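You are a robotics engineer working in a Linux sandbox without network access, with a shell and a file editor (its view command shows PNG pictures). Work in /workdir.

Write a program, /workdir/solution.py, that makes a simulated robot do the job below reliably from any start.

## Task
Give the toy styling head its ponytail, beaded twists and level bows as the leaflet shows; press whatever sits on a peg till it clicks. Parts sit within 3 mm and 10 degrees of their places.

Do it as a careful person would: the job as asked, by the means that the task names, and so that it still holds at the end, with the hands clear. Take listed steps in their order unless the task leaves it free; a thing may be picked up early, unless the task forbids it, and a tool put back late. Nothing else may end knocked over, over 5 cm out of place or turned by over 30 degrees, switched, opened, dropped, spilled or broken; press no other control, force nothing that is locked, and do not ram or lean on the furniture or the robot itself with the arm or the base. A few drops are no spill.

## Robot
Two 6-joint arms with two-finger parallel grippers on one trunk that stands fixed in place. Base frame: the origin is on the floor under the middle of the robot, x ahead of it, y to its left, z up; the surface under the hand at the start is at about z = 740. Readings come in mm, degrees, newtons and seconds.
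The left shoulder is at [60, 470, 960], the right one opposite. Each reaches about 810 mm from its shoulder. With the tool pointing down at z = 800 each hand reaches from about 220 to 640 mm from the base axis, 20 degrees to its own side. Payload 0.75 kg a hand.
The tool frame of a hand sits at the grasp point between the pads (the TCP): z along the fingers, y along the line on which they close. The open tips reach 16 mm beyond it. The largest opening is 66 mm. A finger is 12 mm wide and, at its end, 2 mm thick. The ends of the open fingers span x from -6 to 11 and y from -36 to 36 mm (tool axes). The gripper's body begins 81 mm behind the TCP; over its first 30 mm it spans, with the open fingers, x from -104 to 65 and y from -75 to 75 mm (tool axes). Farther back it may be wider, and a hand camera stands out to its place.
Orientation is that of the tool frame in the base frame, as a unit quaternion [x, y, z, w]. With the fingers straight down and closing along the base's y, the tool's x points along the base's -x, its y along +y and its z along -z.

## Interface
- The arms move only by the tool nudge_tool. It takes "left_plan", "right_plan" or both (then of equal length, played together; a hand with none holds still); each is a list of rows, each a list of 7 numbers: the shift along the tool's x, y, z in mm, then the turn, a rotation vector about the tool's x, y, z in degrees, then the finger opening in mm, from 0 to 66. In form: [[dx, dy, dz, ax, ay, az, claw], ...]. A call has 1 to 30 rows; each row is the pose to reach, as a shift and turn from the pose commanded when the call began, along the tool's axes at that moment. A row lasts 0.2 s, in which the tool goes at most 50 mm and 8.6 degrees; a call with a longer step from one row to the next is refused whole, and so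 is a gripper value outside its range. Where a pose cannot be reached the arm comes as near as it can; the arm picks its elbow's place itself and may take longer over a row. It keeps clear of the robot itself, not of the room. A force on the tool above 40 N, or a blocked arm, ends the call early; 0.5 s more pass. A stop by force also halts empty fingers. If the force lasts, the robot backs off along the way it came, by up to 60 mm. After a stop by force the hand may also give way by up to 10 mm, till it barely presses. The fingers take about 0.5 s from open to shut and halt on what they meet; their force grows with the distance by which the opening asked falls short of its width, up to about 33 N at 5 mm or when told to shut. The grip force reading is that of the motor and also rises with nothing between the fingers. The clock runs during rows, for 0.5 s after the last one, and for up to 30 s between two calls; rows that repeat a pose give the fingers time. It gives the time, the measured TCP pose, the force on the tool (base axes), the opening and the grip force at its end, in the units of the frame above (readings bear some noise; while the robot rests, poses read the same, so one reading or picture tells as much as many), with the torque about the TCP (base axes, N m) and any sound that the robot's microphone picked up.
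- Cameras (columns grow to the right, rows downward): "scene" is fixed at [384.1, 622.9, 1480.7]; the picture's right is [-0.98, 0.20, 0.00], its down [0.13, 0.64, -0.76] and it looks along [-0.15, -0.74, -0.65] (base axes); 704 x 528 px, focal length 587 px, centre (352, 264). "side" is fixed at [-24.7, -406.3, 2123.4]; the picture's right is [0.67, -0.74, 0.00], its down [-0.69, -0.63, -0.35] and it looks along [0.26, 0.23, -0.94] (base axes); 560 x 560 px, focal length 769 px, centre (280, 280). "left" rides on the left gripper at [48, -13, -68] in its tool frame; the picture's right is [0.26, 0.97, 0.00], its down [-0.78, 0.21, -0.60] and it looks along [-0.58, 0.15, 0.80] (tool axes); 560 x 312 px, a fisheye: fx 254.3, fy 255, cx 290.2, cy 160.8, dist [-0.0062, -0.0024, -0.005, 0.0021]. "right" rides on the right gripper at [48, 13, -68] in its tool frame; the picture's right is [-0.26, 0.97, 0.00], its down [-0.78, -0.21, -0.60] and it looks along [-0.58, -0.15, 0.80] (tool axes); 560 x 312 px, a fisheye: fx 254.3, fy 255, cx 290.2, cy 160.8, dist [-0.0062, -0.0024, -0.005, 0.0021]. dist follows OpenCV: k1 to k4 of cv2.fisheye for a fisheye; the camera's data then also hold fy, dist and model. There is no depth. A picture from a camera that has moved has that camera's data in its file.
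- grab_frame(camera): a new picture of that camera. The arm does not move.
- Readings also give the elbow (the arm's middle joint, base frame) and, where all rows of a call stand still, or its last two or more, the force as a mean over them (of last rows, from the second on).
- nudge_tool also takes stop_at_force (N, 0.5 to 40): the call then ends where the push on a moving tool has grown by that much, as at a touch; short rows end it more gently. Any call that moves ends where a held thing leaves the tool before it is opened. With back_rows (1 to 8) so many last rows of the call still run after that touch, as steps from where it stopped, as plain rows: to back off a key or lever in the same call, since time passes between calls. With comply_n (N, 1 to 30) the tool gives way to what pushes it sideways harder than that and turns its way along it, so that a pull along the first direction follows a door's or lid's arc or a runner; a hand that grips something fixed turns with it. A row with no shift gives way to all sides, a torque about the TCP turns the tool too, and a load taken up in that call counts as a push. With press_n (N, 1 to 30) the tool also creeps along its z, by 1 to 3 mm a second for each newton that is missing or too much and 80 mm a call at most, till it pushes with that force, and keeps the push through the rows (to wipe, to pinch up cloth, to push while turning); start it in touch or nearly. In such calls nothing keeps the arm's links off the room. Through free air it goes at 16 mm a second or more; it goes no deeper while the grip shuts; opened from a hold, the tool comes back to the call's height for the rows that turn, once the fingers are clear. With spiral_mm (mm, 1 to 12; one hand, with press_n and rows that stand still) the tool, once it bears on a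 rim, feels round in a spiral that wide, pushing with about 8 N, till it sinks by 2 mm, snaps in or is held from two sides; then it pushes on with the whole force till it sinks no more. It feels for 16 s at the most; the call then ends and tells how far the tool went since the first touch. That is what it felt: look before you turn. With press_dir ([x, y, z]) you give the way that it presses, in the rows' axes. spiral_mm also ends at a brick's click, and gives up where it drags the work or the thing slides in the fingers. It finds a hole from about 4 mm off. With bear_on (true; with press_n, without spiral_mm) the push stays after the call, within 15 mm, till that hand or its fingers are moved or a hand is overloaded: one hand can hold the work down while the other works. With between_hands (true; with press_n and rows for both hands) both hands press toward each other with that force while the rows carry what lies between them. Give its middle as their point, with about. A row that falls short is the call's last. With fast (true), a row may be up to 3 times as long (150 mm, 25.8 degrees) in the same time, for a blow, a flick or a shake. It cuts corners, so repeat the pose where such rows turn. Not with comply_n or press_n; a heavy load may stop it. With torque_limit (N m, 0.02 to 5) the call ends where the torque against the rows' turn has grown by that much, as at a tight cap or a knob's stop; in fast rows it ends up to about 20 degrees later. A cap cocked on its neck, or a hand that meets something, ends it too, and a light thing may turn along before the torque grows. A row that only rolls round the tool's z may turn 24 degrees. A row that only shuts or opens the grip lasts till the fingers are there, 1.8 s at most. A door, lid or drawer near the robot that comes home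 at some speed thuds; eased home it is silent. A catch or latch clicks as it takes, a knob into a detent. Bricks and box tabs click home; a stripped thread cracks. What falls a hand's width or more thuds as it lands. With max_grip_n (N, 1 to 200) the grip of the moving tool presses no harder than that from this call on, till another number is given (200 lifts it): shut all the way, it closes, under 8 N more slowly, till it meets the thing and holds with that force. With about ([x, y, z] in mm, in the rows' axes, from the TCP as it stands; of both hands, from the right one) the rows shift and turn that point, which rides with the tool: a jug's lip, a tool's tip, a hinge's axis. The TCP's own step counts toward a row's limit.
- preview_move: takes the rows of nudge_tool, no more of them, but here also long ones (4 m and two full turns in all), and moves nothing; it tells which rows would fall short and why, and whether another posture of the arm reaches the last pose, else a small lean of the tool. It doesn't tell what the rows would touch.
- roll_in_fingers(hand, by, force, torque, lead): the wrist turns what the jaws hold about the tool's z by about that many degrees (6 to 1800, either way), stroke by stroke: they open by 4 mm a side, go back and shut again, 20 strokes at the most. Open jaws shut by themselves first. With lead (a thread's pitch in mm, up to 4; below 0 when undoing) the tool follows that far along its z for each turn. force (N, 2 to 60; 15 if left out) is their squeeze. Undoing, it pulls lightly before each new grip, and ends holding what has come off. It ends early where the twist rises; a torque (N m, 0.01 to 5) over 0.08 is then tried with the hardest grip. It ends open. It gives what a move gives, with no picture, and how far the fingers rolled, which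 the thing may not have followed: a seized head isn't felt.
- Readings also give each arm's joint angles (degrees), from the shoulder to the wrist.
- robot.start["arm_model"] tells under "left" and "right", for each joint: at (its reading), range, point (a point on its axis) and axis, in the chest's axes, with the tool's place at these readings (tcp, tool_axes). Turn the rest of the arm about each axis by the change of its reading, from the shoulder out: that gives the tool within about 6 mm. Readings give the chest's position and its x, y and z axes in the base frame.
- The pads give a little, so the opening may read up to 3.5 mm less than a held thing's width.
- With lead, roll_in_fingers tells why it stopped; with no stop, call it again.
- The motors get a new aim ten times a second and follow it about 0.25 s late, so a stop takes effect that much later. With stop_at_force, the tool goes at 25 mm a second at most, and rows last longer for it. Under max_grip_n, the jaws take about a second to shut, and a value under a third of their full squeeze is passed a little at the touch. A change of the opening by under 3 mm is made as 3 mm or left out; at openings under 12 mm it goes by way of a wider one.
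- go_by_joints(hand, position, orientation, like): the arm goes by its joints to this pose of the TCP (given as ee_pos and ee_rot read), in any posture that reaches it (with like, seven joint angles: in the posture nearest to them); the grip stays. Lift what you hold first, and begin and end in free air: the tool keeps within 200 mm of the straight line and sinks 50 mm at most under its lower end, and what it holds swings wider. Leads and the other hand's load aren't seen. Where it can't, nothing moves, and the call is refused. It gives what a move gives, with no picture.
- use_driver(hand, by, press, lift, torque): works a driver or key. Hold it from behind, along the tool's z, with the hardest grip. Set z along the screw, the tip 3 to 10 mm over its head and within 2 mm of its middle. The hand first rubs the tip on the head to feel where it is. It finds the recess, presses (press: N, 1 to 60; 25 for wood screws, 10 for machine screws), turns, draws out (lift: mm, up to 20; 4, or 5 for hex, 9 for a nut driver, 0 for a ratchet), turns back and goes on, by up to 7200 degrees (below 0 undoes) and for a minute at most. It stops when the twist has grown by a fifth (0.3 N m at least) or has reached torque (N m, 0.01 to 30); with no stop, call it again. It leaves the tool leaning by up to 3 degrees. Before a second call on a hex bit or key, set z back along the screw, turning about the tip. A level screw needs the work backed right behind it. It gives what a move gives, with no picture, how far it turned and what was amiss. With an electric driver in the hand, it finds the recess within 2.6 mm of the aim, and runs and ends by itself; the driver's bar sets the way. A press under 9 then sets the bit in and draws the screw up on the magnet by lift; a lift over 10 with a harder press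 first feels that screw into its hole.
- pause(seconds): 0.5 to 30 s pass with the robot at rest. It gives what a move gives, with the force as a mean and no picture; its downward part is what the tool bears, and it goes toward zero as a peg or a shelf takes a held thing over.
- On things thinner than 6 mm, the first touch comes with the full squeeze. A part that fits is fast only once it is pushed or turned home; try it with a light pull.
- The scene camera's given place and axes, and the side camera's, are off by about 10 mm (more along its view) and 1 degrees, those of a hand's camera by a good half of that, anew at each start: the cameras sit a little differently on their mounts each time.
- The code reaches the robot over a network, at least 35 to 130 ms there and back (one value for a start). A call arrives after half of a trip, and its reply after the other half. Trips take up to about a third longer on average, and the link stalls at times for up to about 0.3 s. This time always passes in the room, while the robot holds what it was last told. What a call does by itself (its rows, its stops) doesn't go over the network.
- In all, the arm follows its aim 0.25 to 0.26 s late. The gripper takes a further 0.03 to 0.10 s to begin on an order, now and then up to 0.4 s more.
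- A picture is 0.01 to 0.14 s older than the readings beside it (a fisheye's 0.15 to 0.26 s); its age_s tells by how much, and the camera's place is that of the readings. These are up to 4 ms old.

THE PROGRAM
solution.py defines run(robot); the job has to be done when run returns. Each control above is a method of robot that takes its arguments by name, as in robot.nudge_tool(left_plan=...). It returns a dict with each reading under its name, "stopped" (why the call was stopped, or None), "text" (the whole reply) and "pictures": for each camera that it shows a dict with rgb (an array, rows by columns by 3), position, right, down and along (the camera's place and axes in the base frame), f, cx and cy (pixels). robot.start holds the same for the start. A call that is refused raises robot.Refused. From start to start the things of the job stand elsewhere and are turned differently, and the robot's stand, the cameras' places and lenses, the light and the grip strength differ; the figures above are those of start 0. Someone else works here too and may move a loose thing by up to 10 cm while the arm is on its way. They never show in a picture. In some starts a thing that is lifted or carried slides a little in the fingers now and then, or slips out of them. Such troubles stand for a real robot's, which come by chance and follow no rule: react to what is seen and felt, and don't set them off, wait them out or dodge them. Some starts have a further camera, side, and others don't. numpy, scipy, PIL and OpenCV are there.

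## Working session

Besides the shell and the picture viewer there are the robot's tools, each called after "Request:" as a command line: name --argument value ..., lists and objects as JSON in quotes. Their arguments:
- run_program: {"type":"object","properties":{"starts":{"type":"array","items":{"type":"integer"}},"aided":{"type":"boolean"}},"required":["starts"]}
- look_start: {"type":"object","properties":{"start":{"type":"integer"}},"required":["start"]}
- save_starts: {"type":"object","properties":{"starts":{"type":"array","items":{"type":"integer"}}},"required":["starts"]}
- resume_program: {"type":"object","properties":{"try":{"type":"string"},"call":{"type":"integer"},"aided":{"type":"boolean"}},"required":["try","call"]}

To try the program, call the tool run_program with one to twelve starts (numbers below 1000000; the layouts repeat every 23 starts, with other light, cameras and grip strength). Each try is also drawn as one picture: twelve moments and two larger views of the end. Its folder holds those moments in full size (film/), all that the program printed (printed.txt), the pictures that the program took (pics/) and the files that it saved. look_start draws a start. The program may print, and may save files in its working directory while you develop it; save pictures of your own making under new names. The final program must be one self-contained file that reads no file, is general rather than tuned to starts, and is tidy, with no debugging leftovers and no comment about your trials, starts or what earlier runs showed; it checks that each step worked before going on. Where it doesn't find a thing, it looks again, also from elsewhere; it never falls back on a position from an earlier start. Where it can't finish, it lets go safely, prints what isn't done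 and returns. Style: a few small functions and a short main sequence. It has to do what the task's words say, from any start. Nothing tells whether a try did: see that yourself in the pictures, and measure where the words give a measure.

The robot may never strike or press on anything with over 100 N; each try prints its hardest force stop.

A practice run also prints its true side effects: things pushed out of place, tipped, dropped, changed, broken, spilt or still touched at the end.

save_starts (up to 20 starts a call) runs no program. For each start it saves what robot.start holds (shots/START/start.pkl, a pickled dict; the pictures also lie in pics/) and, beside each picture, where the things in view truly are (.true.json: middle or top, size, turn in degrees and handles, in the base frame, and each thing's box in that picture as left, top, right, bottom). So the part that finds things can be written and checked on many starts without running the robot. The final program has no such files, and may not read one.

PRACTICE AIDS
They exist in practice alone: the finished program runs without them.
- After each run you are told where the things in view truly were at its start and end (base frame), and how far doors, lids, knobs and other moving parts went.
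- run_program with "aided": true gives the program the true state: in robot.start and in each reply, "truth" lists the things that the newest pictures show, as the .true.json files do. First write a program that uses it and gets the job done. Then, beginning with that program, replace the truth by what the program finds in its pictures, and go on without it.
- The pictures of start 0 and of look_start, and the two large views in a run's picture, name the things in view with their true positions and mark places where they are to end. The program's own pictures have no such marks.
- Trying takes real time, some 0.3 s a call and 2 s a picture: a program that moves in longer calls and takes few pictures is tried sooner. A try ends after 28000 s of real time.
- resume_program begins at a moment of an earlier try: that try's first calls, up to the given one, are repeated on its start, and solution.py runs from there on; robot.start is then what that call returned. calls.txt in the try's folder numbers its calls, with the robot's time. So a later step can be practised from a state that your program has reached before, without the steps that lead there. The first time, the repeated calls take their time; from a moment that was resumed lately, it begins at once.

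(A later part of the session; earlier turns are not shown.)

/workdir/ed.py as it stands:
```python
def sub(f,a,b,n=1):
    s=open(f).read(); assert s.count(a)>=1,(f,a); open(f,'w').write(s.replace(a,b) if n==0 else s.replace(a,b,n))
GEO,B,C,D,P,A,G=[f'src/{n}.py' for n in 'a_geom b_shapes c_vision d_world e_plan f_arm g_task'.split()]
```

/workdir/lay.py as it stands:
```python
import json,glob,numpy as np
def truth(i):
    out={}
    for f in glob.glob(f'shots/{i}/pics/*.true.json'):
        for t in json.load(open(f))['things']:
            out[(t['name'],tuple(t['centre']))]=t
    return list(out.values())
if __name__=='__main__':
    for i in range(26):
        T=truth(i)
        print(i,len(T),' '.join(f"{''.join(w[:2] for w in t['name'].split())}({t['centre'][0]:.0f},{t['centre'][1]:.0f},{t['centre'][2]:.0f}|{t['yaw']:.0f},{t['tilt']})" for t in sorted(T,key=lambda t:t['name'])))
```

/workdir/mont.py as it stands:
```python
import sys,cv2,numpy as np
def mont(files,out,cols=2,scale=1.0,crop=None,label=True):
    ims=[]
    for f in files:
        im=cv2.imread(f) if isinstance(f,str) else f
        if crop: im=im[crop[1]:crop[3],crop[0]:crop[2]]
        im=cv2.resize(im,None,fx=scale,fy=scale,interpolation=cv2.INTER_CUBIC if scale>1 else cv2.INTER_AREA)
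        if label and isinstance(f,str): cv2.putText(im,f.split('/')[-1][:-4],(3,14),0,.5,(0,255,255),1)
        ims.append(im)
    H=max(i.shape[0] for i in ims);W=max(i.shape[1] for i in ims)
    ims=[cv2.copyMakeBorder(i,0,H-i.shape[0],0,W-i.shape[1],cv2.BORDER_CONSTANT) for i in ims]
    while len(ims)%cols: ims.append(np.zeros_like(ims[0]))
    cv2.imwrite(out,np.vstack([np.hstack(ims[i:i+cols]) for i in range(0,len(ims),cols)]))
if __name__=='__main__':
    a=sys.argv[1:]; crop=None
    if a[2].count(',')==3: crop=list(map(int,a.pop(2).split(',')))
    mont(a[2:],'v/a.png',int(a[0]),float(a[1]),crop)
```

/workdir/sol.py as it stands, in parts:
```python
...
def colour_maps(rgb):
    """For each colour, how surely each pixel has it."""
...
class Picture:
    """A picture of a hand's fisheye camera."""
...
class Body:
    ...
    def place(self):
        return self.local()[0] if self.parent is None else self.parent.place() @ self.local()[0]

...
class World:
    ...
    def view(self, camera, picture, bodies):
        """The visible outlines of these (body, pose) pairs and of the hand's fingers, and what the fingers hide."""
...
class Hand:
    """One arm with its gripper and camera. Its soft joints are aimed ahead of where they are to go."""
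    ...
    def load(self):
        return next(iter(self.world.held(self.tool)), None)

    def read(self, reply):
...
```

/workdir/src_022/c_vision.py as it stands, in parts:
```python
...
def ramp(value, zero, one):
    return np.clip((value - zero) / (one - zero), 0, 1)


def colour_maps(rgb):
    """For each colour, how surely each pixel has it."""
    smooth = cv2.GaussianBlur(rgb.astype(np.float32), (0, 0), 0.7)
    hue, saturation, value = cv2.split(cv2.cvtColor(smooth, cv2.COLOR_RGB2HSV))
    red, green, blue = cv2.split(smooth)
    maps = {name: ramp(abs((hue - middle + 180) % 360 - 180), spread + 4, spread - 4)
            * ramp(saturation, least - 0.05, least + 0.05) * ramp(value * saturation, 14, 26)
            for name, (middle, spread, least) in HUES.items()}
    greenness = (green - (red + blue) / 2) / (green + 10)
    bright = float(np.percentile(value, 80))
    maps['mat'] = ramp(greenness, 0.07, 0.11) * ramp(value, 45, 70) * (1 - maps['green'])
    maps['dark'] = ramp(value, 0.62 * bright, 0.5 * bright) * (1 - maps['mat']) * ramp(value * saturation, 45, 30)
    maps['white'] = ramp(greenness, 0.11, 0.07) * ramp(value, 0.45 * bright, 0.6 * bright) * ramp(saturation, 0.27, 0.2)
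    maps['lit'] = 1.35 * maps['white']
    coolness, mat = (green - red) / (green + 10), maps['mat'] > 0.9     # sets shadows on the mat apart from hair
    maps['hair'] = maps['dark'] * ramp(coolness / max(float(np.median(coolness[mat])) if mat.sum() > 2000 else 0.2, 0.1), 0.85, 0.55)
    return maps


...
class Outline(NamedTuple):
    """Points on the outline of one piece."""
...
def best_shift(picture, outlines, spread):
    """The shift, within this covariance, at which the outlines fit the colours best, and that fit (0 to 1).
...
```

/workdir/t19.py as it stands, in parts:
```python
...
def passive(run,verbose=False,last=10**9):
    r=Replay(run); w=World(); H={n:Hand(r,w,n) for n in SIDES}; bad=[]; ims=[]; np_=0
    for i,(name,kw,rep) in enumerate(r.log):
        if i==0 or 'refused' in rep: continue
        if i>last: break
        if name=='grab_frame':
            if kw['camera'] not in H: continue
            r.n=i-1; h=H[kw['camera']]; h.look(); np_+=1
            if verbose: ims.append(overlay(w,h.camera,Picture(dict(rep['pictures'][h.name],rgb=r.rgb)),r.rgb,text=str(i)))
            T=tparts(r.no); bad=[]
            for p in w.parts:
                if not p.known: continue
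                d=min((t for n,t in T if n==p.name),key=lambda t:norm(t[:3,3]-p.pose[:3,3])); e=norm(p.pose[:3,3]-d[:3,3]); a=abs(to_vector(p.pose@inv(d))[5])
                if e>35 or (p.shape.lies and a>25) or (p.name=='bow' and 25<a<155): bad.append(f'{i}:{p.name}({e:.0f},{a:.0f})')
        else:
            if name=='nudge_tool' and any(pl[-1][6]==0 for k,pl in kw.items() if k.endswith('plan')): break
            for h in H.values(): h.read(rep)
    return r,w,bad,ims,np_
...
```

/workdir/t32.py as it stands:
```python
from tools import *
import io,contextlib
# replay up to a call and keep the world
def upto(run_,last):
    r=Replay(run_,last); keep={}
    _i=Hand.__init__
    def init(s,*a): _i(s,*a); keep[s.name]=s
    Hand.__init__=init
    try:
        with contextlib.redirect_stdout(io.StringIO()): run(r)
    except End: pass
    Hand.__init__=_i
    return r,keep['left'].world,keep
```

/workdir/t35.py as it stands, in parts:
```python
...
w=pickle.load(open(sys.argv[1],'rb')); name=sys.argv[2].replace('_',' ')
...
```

View /workdir/v/a.png

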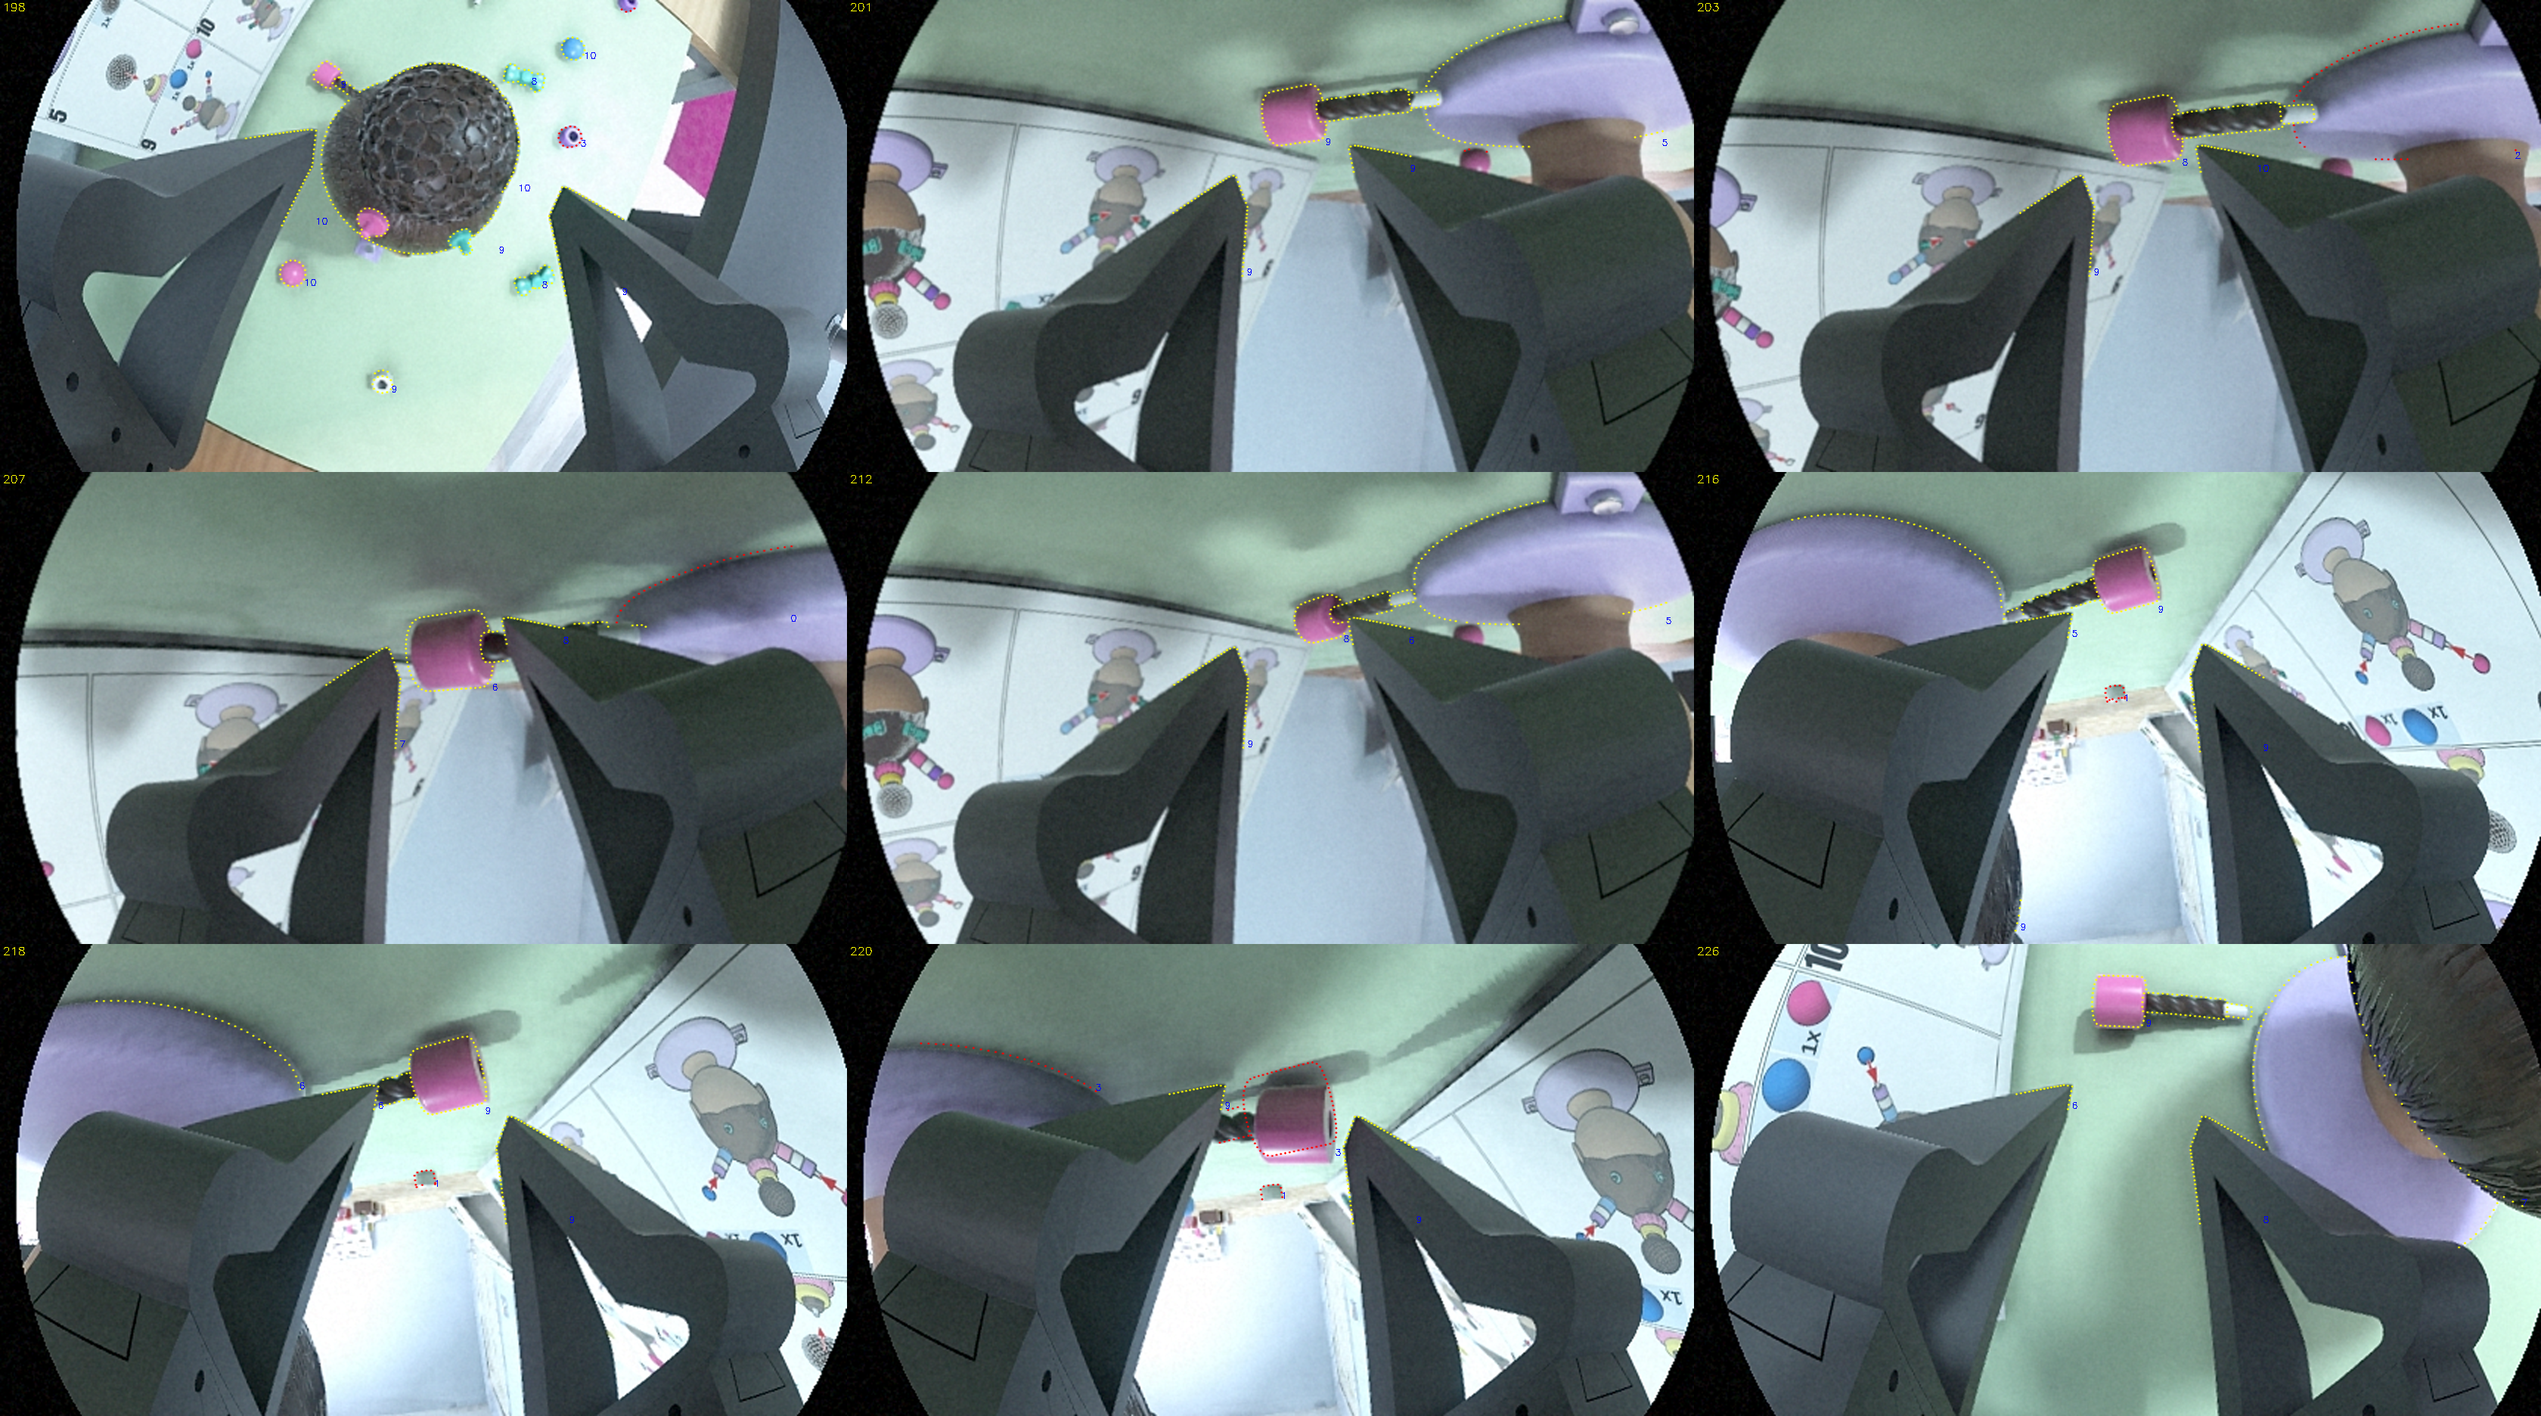

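```bash
cd /workdir && mkdir -p ds && cat > mkds.py <<'EOF'
from t32 import *
# dataset of final outlines for each picture of a run
_l=Hand.look; out=[]
def look(s,*a):
    _l(s,*a); r=s.robot; w=s.world
    meta=r.log[r.n][2]['pictures'][s.name]
    pic=Picture(dict(meta,rgb=r.rgb))
    O,_=w.view(s.camera,pic,[(b,b.place()) for b in w.things if b.known])
    out.append(dict(n=r.n,file=r.files[r.n],meta=meta,eye=s.camera.place(),bodies=[(b.name,b.parent and b.parent.name,b.fit,b.in_view,b.place(),[tuple(o) for o in os_]) for b,os_ in O.items()]))
Hand.look=look
upto(sys.argv[1],10**6); pickle.dump(out,open('ds/'+sys.argv[1].replace(':','_')+'.pkl','wb')); print(sys.argv[1],len(out))
EOF
(for s in 26 46 49 51 52 60 64; do SRC=src_022 python3 mkds.py 22:$s; done > ds/a.log 2>&1 &) ; (for s in 35 41 42 43 56 61 63 68; do SRC=src_020 python3 mkds.py 20:$s; done > ds/b.log 2>&1 &) ; cat build.py t19.py t29.py t34.py t35.py; sleep 400; cat ds/*.log
```

```text
import sys,glob,os
def source(): return '\n\n'.join(open(f).read() for f in sorted(glob.glob('/workdir/'+os.environ.get('SRC','src')+'/*.py')))
if __name__=='__main__':
    s=source()
    if len(sys.argv)==1: s=''.join(l for l in s.splitlines(True) if '# DEV' not in l)
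    for f in sys.argv[1:]: s+='\n\n'+open(f).read()
    open('/workdir/solution.py','w').write(s); open('/workdir/sol.py','w').write(source())
from tools import *
import io,contextlib
# passive replay of the survey (up to the first closing of the fingers): errors after each picture
def passive(run,verbose=False,last=10**9):
    r=Replay(run); w=World(); H={n:Hand(r,w,n) for n in SIDES}; bad=[]; ims=[]; np_=0
    for i,(name,kw,rep) in enumerate(r.log):
        if i==0 or 'refused' in rep: continue
        if i>last: break
        if name=='grab_frame':
            if kw['camera'] not in H: continue
            r.n=i-1; h=H[kw['camera']]; h.look(); np_+=1
            if verbose: ims.append(overlay(w,h.camera,Picture(dict(rep['pictures'][h.name],rgb=r.rgb)),r.rgb,text=str(i)))
            T=tparts(r.no); bad=[]
            for p in w.parts:
                if not p.known: continue
                d=min((t for n,t in T if n==p.name),key=lambda t:norm(t[:3,3]-p.pose[:3,3])); e=norm(p.pose[:3,3]-d[:3,3]); a=abs(to_vector(p.pose@inv(d))[5])
                if e>35 or (p.shape.lies and a>25) or (p.name=='bow' and 25<a<155): bad.append(f'{i}:{p.name}({e:.0f},{a:.0f})')
        else:
            if name=='nudge_tool' and any(pl[-1][6]==0 for k,pl in kw.items() if k.endswith('plan')): break
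            for h in H.values(): h.read(rep)
    return r,w,bad,ims,np_
if __name__=='__main__':
  for run in sys.argv[1:]:
    r,w,bad,ims,n=passive(run); print(run,n,'pics; missing',[b.name for b in w.missing()],'bad',*bad[:8],flush=True)
from tools import *
import t19
for run in sys.argv[1:]:
    r,w,bad,ims,n=t19.passive(run); e=inv(w.head.pose)@w.easel()@turn('y',-28.5); v=w.easel_votes
    print(run,r.no%23,n,'pics',e[:2,3].round(),round(to_vector(e)[5]),'true',EASEL[r.no%23],'votes',v.max().round(),'head yaw',to_vector(w.head.pose)[5].round(1),'missing',[b.name for b in w.missing()],*bad,flush=True)
from tools import *
import tools; sys.modules['t32']=tools
_H=Hold; tools.Hold=Hold; w=pickle.load(open(sys.argv[1],'rb')); name=sys.argv[2].replace('_',' ')
rng=np.random.default_rng(0)
for part in [p for p in w.parts if p.name==name and p.parent is None]:
  part.shape=SHAPES[name]; sp=obstacles(w,[part]); print(name,(part.pose[:3,3]-w.head.pose[:3,3]).round(),part.pose[:3,2].round(2))
  extra=eval(sys.argv[3]) if len(sys.argv)>3 else []
  for n,hold in enumerate(part.shape.holds+extra):
    for hand,side in SIDES.items():
        N=60000; spin=rng.uniform(0,360,N) if part.shape.round else rng.choice([0,180],N); tilt=rng.uniform(-150,150,N); skew=rng.uniform(-hold.skew,hold.skew,N)
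        T=part.pose@turn('z',spin)[:,None]@grasp(hold,tilt[:,None],skew[:,None],hold.pads); r=hold.opening/2+2
        cl=apply(T,corners((-2.5,8),(-r,r),[16]))[...,2].min(-1)>TABLE+1.5; ok=np.nonzero(cl.any(-1)&(T[:,0,2,2]<-.4))[0]; pad=cl[ok].argmax(-1); T=T[ok,pad]
        q=inverse(side,backed_off(T)); st=strain(q).max(-1); f=np.isfinite(st)
        if not f.any(): print(' ',n,hand,'unreachable'); continue
        room,h=clearance(side,q[f],gripper_boxes(hold.opening),sp); room,h=room.min(-1),h.min(-1); room[h<-1]=-99; b=(np.minimum(room,8)-st[f]-pad[f]/4).argmax(); i=ok[f][b]
        print(' ',n,hand,f'n {(room>0).sum()} room {room[b]:.1f} tilt {tilt[i]:.0f} skew {skew[i]:.0f} pad {pad[f][b]} strain {st[f][b]:.1f} z',T[f][b][:3,2].round(2),'y',T[f][b][:3,1].round(2),q[f][b][0].round())
from tools import *
import tools; sys.modules['t32']=tools
w=pickle.load(open(sys.argv[1],'rb')); name=sys.argv[2].replace('_',' ')
for b in w.things: b.shape=SHAPES[b.name]
p=next(p for p in w.parts if p.name==name and p.parent is None); P0=p.pose; H0=w.head.pose; step=next(s for s in STEPS if s.part==name); print(H0[:3,3])
for d in ((0,0,0),(-4,0,-1),(2,2,0),(3,3,-1),(5,5,0),(-8,-3,0)):
    p.pose=shift(*d)@P0; w.head.pose=shift(*d)@H0
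    T=takes(p.shape,p.pose,obstacles(w,[p]),True); print(d,sorted((round(float(v.cost),1),k) for k,v in T.items())[:4])
p.pose=P0; w.head.pose=H0; t0=time.time()
take,spot=plan_carry(w,p,w.head,step); print(take.cost,take.hand,inverse(SIDES[take.hand],backed_off(p.pose@take.tool)),(p.pose@take.tool),spot,time.time()-t0)
22:26 169
22:46 124
20:35 134
20:41 159
20:42 130
20:43 113
20:56 116
```

```bash
cd /workdir && python3 - <<'EOF'
from ed import *
sub(C,"""    greenness = (green - (red + blue) / 2) / (green + 10)
""","""    burnt = ramp(value, 246, 253)   # overexposed colours look paler than they are
    greenness = (green - (red + blue) / 2) / (green + 10) * (1 + 3 * burnt)
""")
sub(C,"""    maps['dark'] =""","""    maps['lilac'] = np.maximum(maps['lilac'], burnt * (1 - maps['mat']))
    maps['dark'] =""")
EOF
cat > evds.py <<'EOF'
from tools import *
import collections
old={}; exec('import cv2,numpy as np\nfrom typing import NamedTuple\n'+open('src_022/c_vision.py').read(),old)
def fits(pic,bodies):
    return [best_shift(pic,[Outline(*o) for o in b[5]],np.eye(2)*.1)[1] for b in bodies]
rows=[]
for f in sys.argv[1:]:
    D=pickle.load(open(f,'rb')); R=collections.defaultdict(list); bs=[]
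    for e in D:
        rgb=cv2.imread(e['file'])[...,::-1].copy(); burnt=(rgb.max(2)>250).mean(); bs.append(burnt)
        B=[b for b in e['bodies'] if sum(len(o[2]) for o in b[5])>=12 and b[3]>.5]
        pic=Picture(dict(e['meta'],rgb=rgb)); a=fits(pic,B); pic.maps=old['colour_maps'](rgb); o=fits(pic,B)
        for b,x,y in zip(B,o,a): R[b[0]].append((x,y)); rows.append((f,e['n'],e['file'],b[0],b[1],x,y,np.concatenate([k[2] for k in b[5]]).mean(0),b[3]))
    print(f[3:-4],f'burnt {np.mean(bs):.2f}',*[f'{k[:2]+k.split()[-1][:2]} {np.mean(v,0)[0]*100:.0f}{(np.mean(v,0)[1]-np.mean(v,0)[0])*100:+.0f}' for k,v in sorted(R.items())])
pickle.dump(rows,open('ds/rows.pk','wb'))
EOF
sleep 200; cat ds/*.log; python3 evds.py ds/*.pkl
```

```text
22:26 169
22:46 124
22:49 120
20:35 134
20:41 159
20:42 130
20:43 113
20:56 116
20:61 125
20:63 128
20_35 burnt 0.02 blbo 100+0 bltw 68-0 bobo 92+0 hehe 74+0 pibo 100+0 pitw 72-2 pupu 93-0 pube 92+0 riri 98+0 scsc 98+0 stst 72+0 whbe 89-2
20_41 burnt 0.06 blbo 100+0 bltw 70-1 bobo 87+0 hehe 80+1 pibo 97+0 pitw 77-2 pupu 90-0 pube 89+0 riri 98+0 scsc 97+0 stst 63-1 whbe 77-4
20_42 burnt 0.05 blbo 99+0 bltw 71-1 bobo 89+0 hehe 77+1 pibo 100+0 pitw 80-3 pupu 98-0 pube 93+0 riri 99+0 scsc 96+0 stst 68-0 whbe 91-1
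20_43 burnt 0.00 blbo 99+0 bltw 78+0 bobo 90+0 hehe 75+0 pibo 97+0 pitw 84+0 pupu 95+0 pube 97+0 riri 99+0 scsc 98+0 stst 62+0 whbe 91+0
20_56 burnt 0.02 blbo 100+0 bltw 79-0 bobo 93+0 hehe 78+1 pibo 99+0 pitw 83-1 pupu 94-1 pube 92+0 riri 98+0 scsc 98+0 stst 75-0 whbe 83-2
20_61 burnt 0.01 blbo 96+0 bltw 66-1 bobo 84+0 hehe 66+1 pibo 99+0 pitw 80-0 pupu 88-0 pube 89+0 riri 97+0 scsc 99+0 stst 55+1 whbe 87-0
20_63 burnt 0.12 blbo 99+0 bltw 72-2 bobo 91+0 hehe 70+5 pibo 99+0 pitw 83-2 pupu 95-0 pube 94+0 riri 98+0 scsc 98+0 stst 71+2 whbe 80+3
22_26 burnt 0.03 blbo 100+0 bltw 73-0 bobo 85+0 hehe 77+3 pibo 100+0 pitw 76+0 pupu 96-0 pube 85+0 riri 100+0 scsc 97+0 stst 74-0 whbe 82+1
22_46 burnt 0.01 blbo 100+0 bltw 67-0 bobo 94+0 hehe 80+1 pibo 99+0 pitw 67-0 pupu 99+0 pube 92+0 riri 99+0 scsc 98+0 stst 75-1 whbe 83+0
22_49 burnt 0.07 blbo 100+0 bltw 77-3 bobo 86+0 hehe 73+3 pibo 99+0 pitw 81-1 pupu 97-0 pube 83+0 riri 100+0 scsc 96+0 stst 83+0 whbe 84-4
```

```bash
cd /workdir && cat > evds2.py <<'EOF'
from tools import *
old={}; exec('import cv2,numpy as np\nfrom typing import NamedTuple\n'+open('src_022/c_vision.py').read(),old)
rows=[r for r in pickle.load(open('ds/rows.pk','rb')) if r[3]==sys.argv[1].replace('_',' ')]
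rows.sort(key=lambda r:r[6]-r[5]); sel=rows[:16:2]+rows[-8::2]; ims=[]
for r in sel:
    bgr=cv2.imread(r[2]); rgb=bgr[...,::-1].copy(); c=tuple(map(float,r[7]))
    T=[cv2.getRectSubPix(x,(64,64),c) for x in (bgr,)+tuple(np.dstack([(m(rgb)['white']*255).astype(np.uint8)]*3) for m in (old['colour_maps'],colour_maps))]
    im=cv2.resize(np.hstack(T),None,fx=2.5,fy=2.5); cv2.putText(im,f'{r[0][3:8]} {r[1]} {r[5]:.2f} {r[6]:.2f}',(3,14),0,.5,(0,0,255),1); ims.append(im)
    sm=cv2.GaussianBlur(rgb.astype(np.float32),(0,0),.7); x,y=map(int,c); print(r[0][3:8],r[1],*[sm[y,np.clip(x+d,0,559)].round().astype(int) for d in (-24,-6,6,24)])
mont(ims,'v/a.png',3,1)
EOF
python3 evds2.py white_bead
```

```text
20_41 259 [198 228 249] [24 36 34] [17 28 28] [236 255 255]
20_41 265 [74 87 99] [182 229 222] [185 238 220] [210 242 253]
20_41 262 [144 166 184] [15 22 21] [ 8 15 16] [211 241 255]
20_63 224 [166 213 186] [236 241 242] [215 240 247] [178 224 195]
20_56 13 [178 227 203] [221 249 249] [238 254 254] [176 223 200]
20_56 11 [179 226 207] [221 249 249] [216 241 248] [165 210 189]
22_49 301 [189 236 211] [200 228 216] [213 238 237] [187 236 211]
22_49 126 [189 237 217] [120 154 145] [46 60 65] [197 245 223]
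20_56 235 [216 255 250] [247 254 255] [143 164 171] [207 251 241]
22_26 18 [117  64  87] [193 226 205] [232 253 246] [215 251 224]
22_26 69 [230 255 248] [243 255 255] [181 201 197] [214 251 230]
20_63 227 [237 255 255] [252 253 253] [194 217 213] [230 254 254]
```

View /workdir/v/a.png

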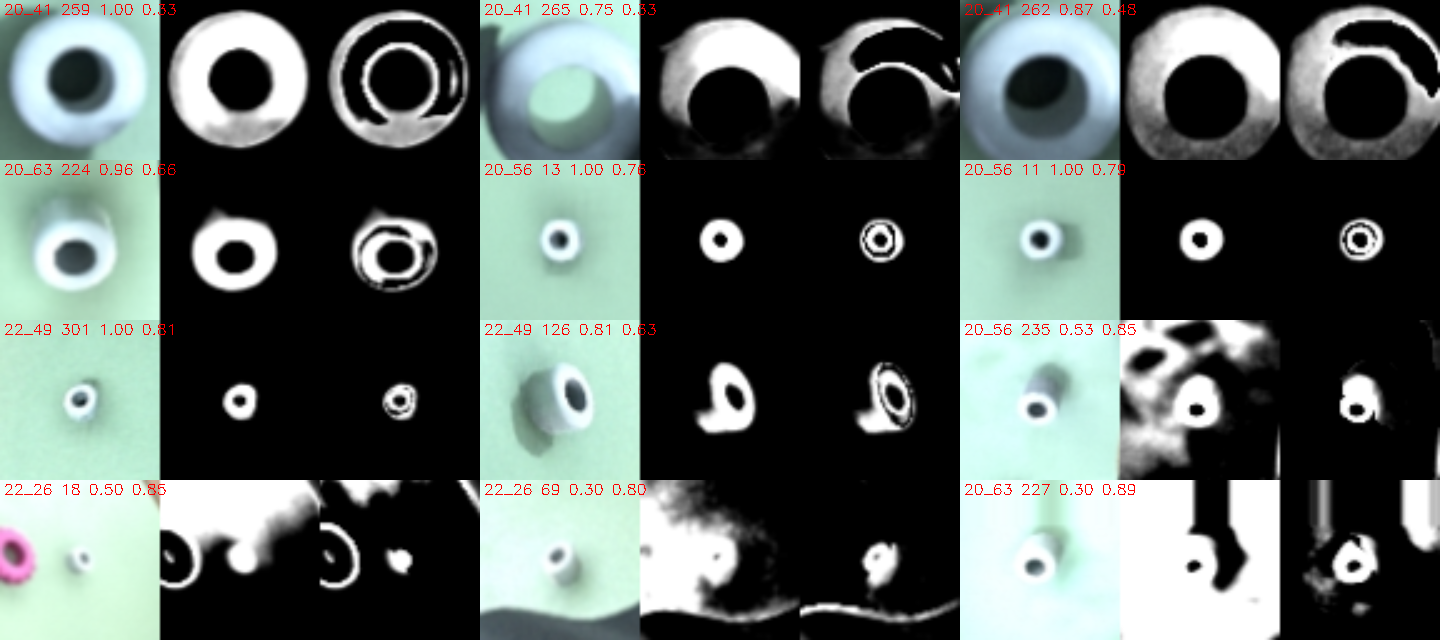

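```bash
cd /workdir && python3 - <<'EOF'
from ed import *
sub(C,"""    burnt = ramp(value, 246, 253)   # overexposed colours look paler than they are
    greenness = (green - (red + blue) / 2) / (green + 10) * (1 + 3 * burnt)
""","""    burnt = ramp(value, 244, 250)   # overexposed colours look paler than they are
    greenness = (green - (red + blue) / 2) / (green + 10) * (1 + 3 * cv2.morphologyEx(burnt, cv2.MORPH_OPEN, np.ones((19, 19))))
""")
EOF
cat ds/*.log; python3 evds.py ds/*.pkl; python3 evds2.py white_bead
```

```text
22:26 169
22:46 124
22:49 120
22:51 132
20:35 134
20:41 159
20:42 130
20:43 113
20:56 116
20:61 125
20:63 128
20:68 127
20_35 burnt 0.02 blbo 100+0 bltw 68-0 bobo 92+0 hehe 74+0 pibo 100+0 pitw 72+0 pupu 93-0 pube 92+0 riri 98+0 scsc 98+0 stst 72-0 whbe 89+0
20_41 burnt 0.06 blbo 100+0 bltw 70+0 bobo 87+0 hehe 80+1 pibo 97+0 pitw 77-0 pupu 90-0 pube 89+0 riri 98+0 scsc 97+0 stst 63-0 whbe 77-0
20_42 burnt 0.05 blbo 99+0 bltw 71+0 bobo 89+0 hehe 77+1 pibo 100+0 pitw 80-0 pupu 98-0 pube 93+0 riri 99+0 scsc 96+0 stst 68-0 whbe 91+0
20_43 burnt 0.00 blbo 99+0 bltw 78+0 bobo 90+0 hehe 75+0 pibo 97+0 pitw 84+0 pupu 95+0 pube 97+0 riri 99+0 scsc 98+0 stst 62+0 whbe 91+0
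20_56 burnt 0.02 blbo 100+0 bltw 79+0 bobo 93+0 hehe 78+1 pibo 99+0 pitw 83-0 pupu 94-0 pube 92+0 riri 98+0 scsc 98+0 stst 75-0 whbe 83+1
20_61 burnt 0.01 blbo 96+0 bltw 66+0 bobo 84+0 hehe 66+1 pibo 99+0 pitw 80-0 pupu 88-0 pube 89+0 riri 97+0 scsc 99+0 stst 55+0 whbe 87+0
20_63 burnt 0.12 blbo 99+0 bltw 72-1 bobo 91+0 hehe 70+5 pibo 99+0 pitw 83+0 pupu 95-0 pube 94+0 riri 98+0 scsc 98+0 stst 71+1 whbe 80+5
20_68 burnt 0.05 blbo 99+0 bltw 78-1 bobo 93+0 hehe 75+2 pibo 98+0 pitw 80+0 pupu 95-0 pube 97+0 riri 99+0 scsc 99+0 stst 70-0 whbe 90+0
22_26 burnt 0.03 blbo 100+0 bltw 73-0 bobo 85+0 hehe 77+3 pibo 100+0 pitw 76+0 pupu 96-0 pube 85+0 riri 100+0 scsc 97+0 stst 74-0 whbe 82+2
22_46 burnt 0.01 blbo 100+0 bltw 67-0 bobo 94+0 hehe 80+1 pibo 99+0 pitw 67+0 pupu 99+0 pube 92+0 riri 99+0 scsc 98+0 stst 75+0 whbe 83+1
22_49 burnt 0.07 blbo 100+0 bltw 77-1 bobo 86+0 hehe 73+3 pibo 99+0 pitw 81-0 pupu 97-0 pube 83+0 riri 100+0 scsc 96+0 stst 83+0 whbe 84+0
22_51 burnt 0.02 blbo 100+0 bltw 62+0 bobo 89+0 hehe 79+1 pibo 100+0 pitw 80-0 pupu 90-0 pube 97+0 riri 99+0 scsc 99+0 stst 78-0 whbe 88+0
20_41 580 [149 103 239] [231 248 254] [232 248 253] [216 102 176]
20_35 30 [ 94 125 105] [118 151 133] [133 159 152] [149 191 162]
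20_35 76 [154 198 169] [182 206 209] [198 225 219] [160 205 175]
20_35 91 [143 184 157] [117 139 136] [74 87 89] [144 185 158]
20_35 106 [162 207 178] [165 190 191] [196 224 231] [126 165 141]
20_35 119 [170 217 186] [173 199 201] [193 220 231] [132 172 148]
20_35 122 [138 178 152] [145 175 174] [206 231 234] [114 148 124]
20_35 124 [127 165 141] [139 167 167] [200 223 226] [102 133 117]
20_63 109 [245 255 255] [206 240 232] [236 240 241] [57 76 72]
20_56 235 [216 255 250] [247 254 255] [143 164 171] [207 251 241]
20_63 86 [214 248 241] [ 80  97 100] [254 254 255] [208 253 245]
20_63 227 [237 255 255] [252 253 253] [194 217 213] [230 254 254]
```

View /workdir/v/a.png

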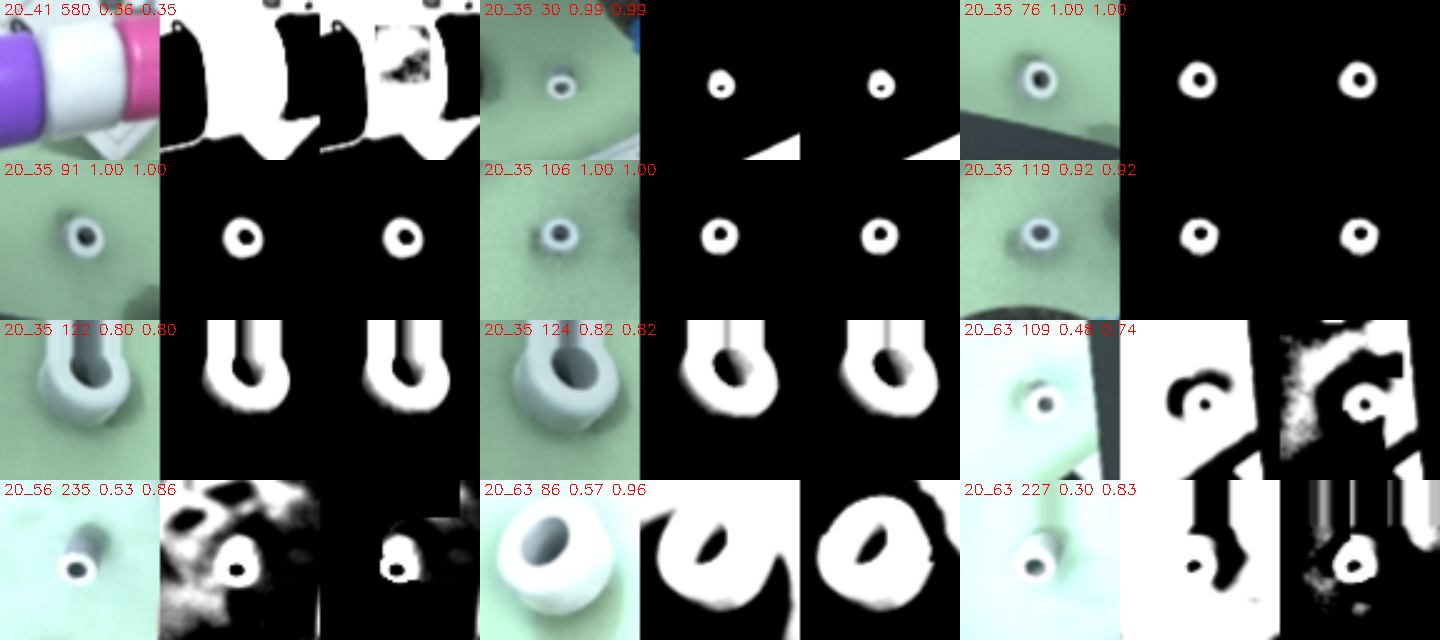

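```bash
cd /workdir && python3 t29.py 22:72 22:26 22:49 22:46 22:51 22:52 22:60 22:64 20:35 20:41 20:42 20:43 20:56 20:61 20:63 20:68
```

```text
22:72 3 10 pics [ 166. -120.] 0 true (162.5, -124, 0) votes 169.0 head yaw -0.1 missing ['stem', 'blue twist'] 25:blue bobble(124,118)
22:26 3 19 pics [ 163. -120.] 0 true (162.5, -124, 0) votes 281.0 head yaw -0.2 missing []
22:49 3 19 pics [ 163. -126.] 0 true (162.5, -124, 0) votes 287.0 head yaw -0.1 missing []
22:46 0 13 pics [ 163. -132.] 0 true (160.5, -136, 0) votes 151.0 head yaw 0.6 missing []
22:51 5 17 pics [ 163. -126.] 0 true (162.5, -124, 0) votes 95.0 head yaw -0.9 missing []
22:52 6 12 pics [ 163. -120.] 0 true (162.5, -124, 0) votes 111.0 head yaw 0.3 missing []
22:60 14 13 pics [ 160. -132.] 0 true (156.5, -135, 0) votes 110.0 head yaw 0.8 missing []
22:64 18 25 pics [ 163. -126.] 0 true (162.5, -124, 0) votes 178.0 head yaw -0.0 missing []
20:35 12 16 pics [ 163. -120.] 0 true (162.5, -124, 0) votes 111.0 head yaw -0.5 missing []
20:41 18 26 pics [ 163. -120.] 0 true (162.5, -124, 0) votes 168.0 head yaw -0.2 missing ['white bead'] 65:stem(97,110)
20:42 19 17 pics [ 163. -120.] -1 true (162.5, -124, 0) votes 94.0 head yaw -0.8 missing []
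20:43 20 11 pics [ 166. -120.] 0 true (162.5, -124, 0) votes 88.0 head yaw 0.1 missing []
20:56 10 10 pics [ 133. -114.] -1 true (131.4, -116.6, -1.3) votes 112.0 head yaw -0.4 missing []
20:61 15 13 pics [ 163. -126.] 0 true (162.5, -124, 0) votes 153.0 head yaw 0.6 missing []
20:63 17 11 pics [ 145. -114.] -2 true (141.4, -117, -2.6) votes 147.0 head yaw 1.0 missing []
20:68 22 13 pics [ 145. -102.] -3 true (143.8, -104.5, -2.8) votes 152.0 head yaw -0.3 missing []
```

```bash
cd /workdir && cat > t38.py <<'EOF'
from tools import *
# file x y ... : crops with hair, dark, blue, white maps
a=sys.argv[1:]; ims=[]
for f,x,y in zip(a[::3],a[1::3],a[2::3]):
    bgr=cv2.imread(f); rgb=bgr[...,::-1].copy(); c=(float(x),float(y)); M=colour_maps(rgb)
    sm=cv2.GaussianBlur(rgb.astype(np.float32),(0,0),.7); cool=(sm[...,1]-sm[...,0])/(sm[...,1]+10)
    print(f[-13:],'bright',np.percentile(sm.max(2),80),'cool',np.median(cool[M['mat']>.9]).round(3),'at',sm[int(y),int(x)].round(),cool[int(y),int(x)].round(2))
    T=[cv2.getRectSubPix(x,(64,64),c) for x in [bgr]+[np.dstack([(M[k]*255).astype(np.uint8)]*3) for k in ('hair','dark','blue','white','mat')]]
    ims.append(cv2.resize(np.hstack(T),None,fx=3.5,fy=3.5,interpolation=cv2.INTER_NEAREST))
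mont(ims,'v/a.png',1,1)
EOF
P=runs/022_start72/pics; python3 t38.py $P/009_left.png 335 197 $P/020_right.png 290 212 $P/024_right.png 310 101 $P/026_right.png 365 199 $P/020_right.png 356 170
```

```text
/009_left.png bright 253.99004 cool 0.094 at [82. 91. 75.] 0.09
020_right.png bright 237.80092 cool 0.162 at [66. 74. 64.] 0.1
024_right.png bright 238.19463 cool 0.172 at [54. 61. 56.] 0.09
026_right.png bright 186.86252 cool 0.207 at [56. 65. 60.] 0.11
020_right.png bright 237.80092 cool 0.162 at [51. 56. 56.] 0.08
```

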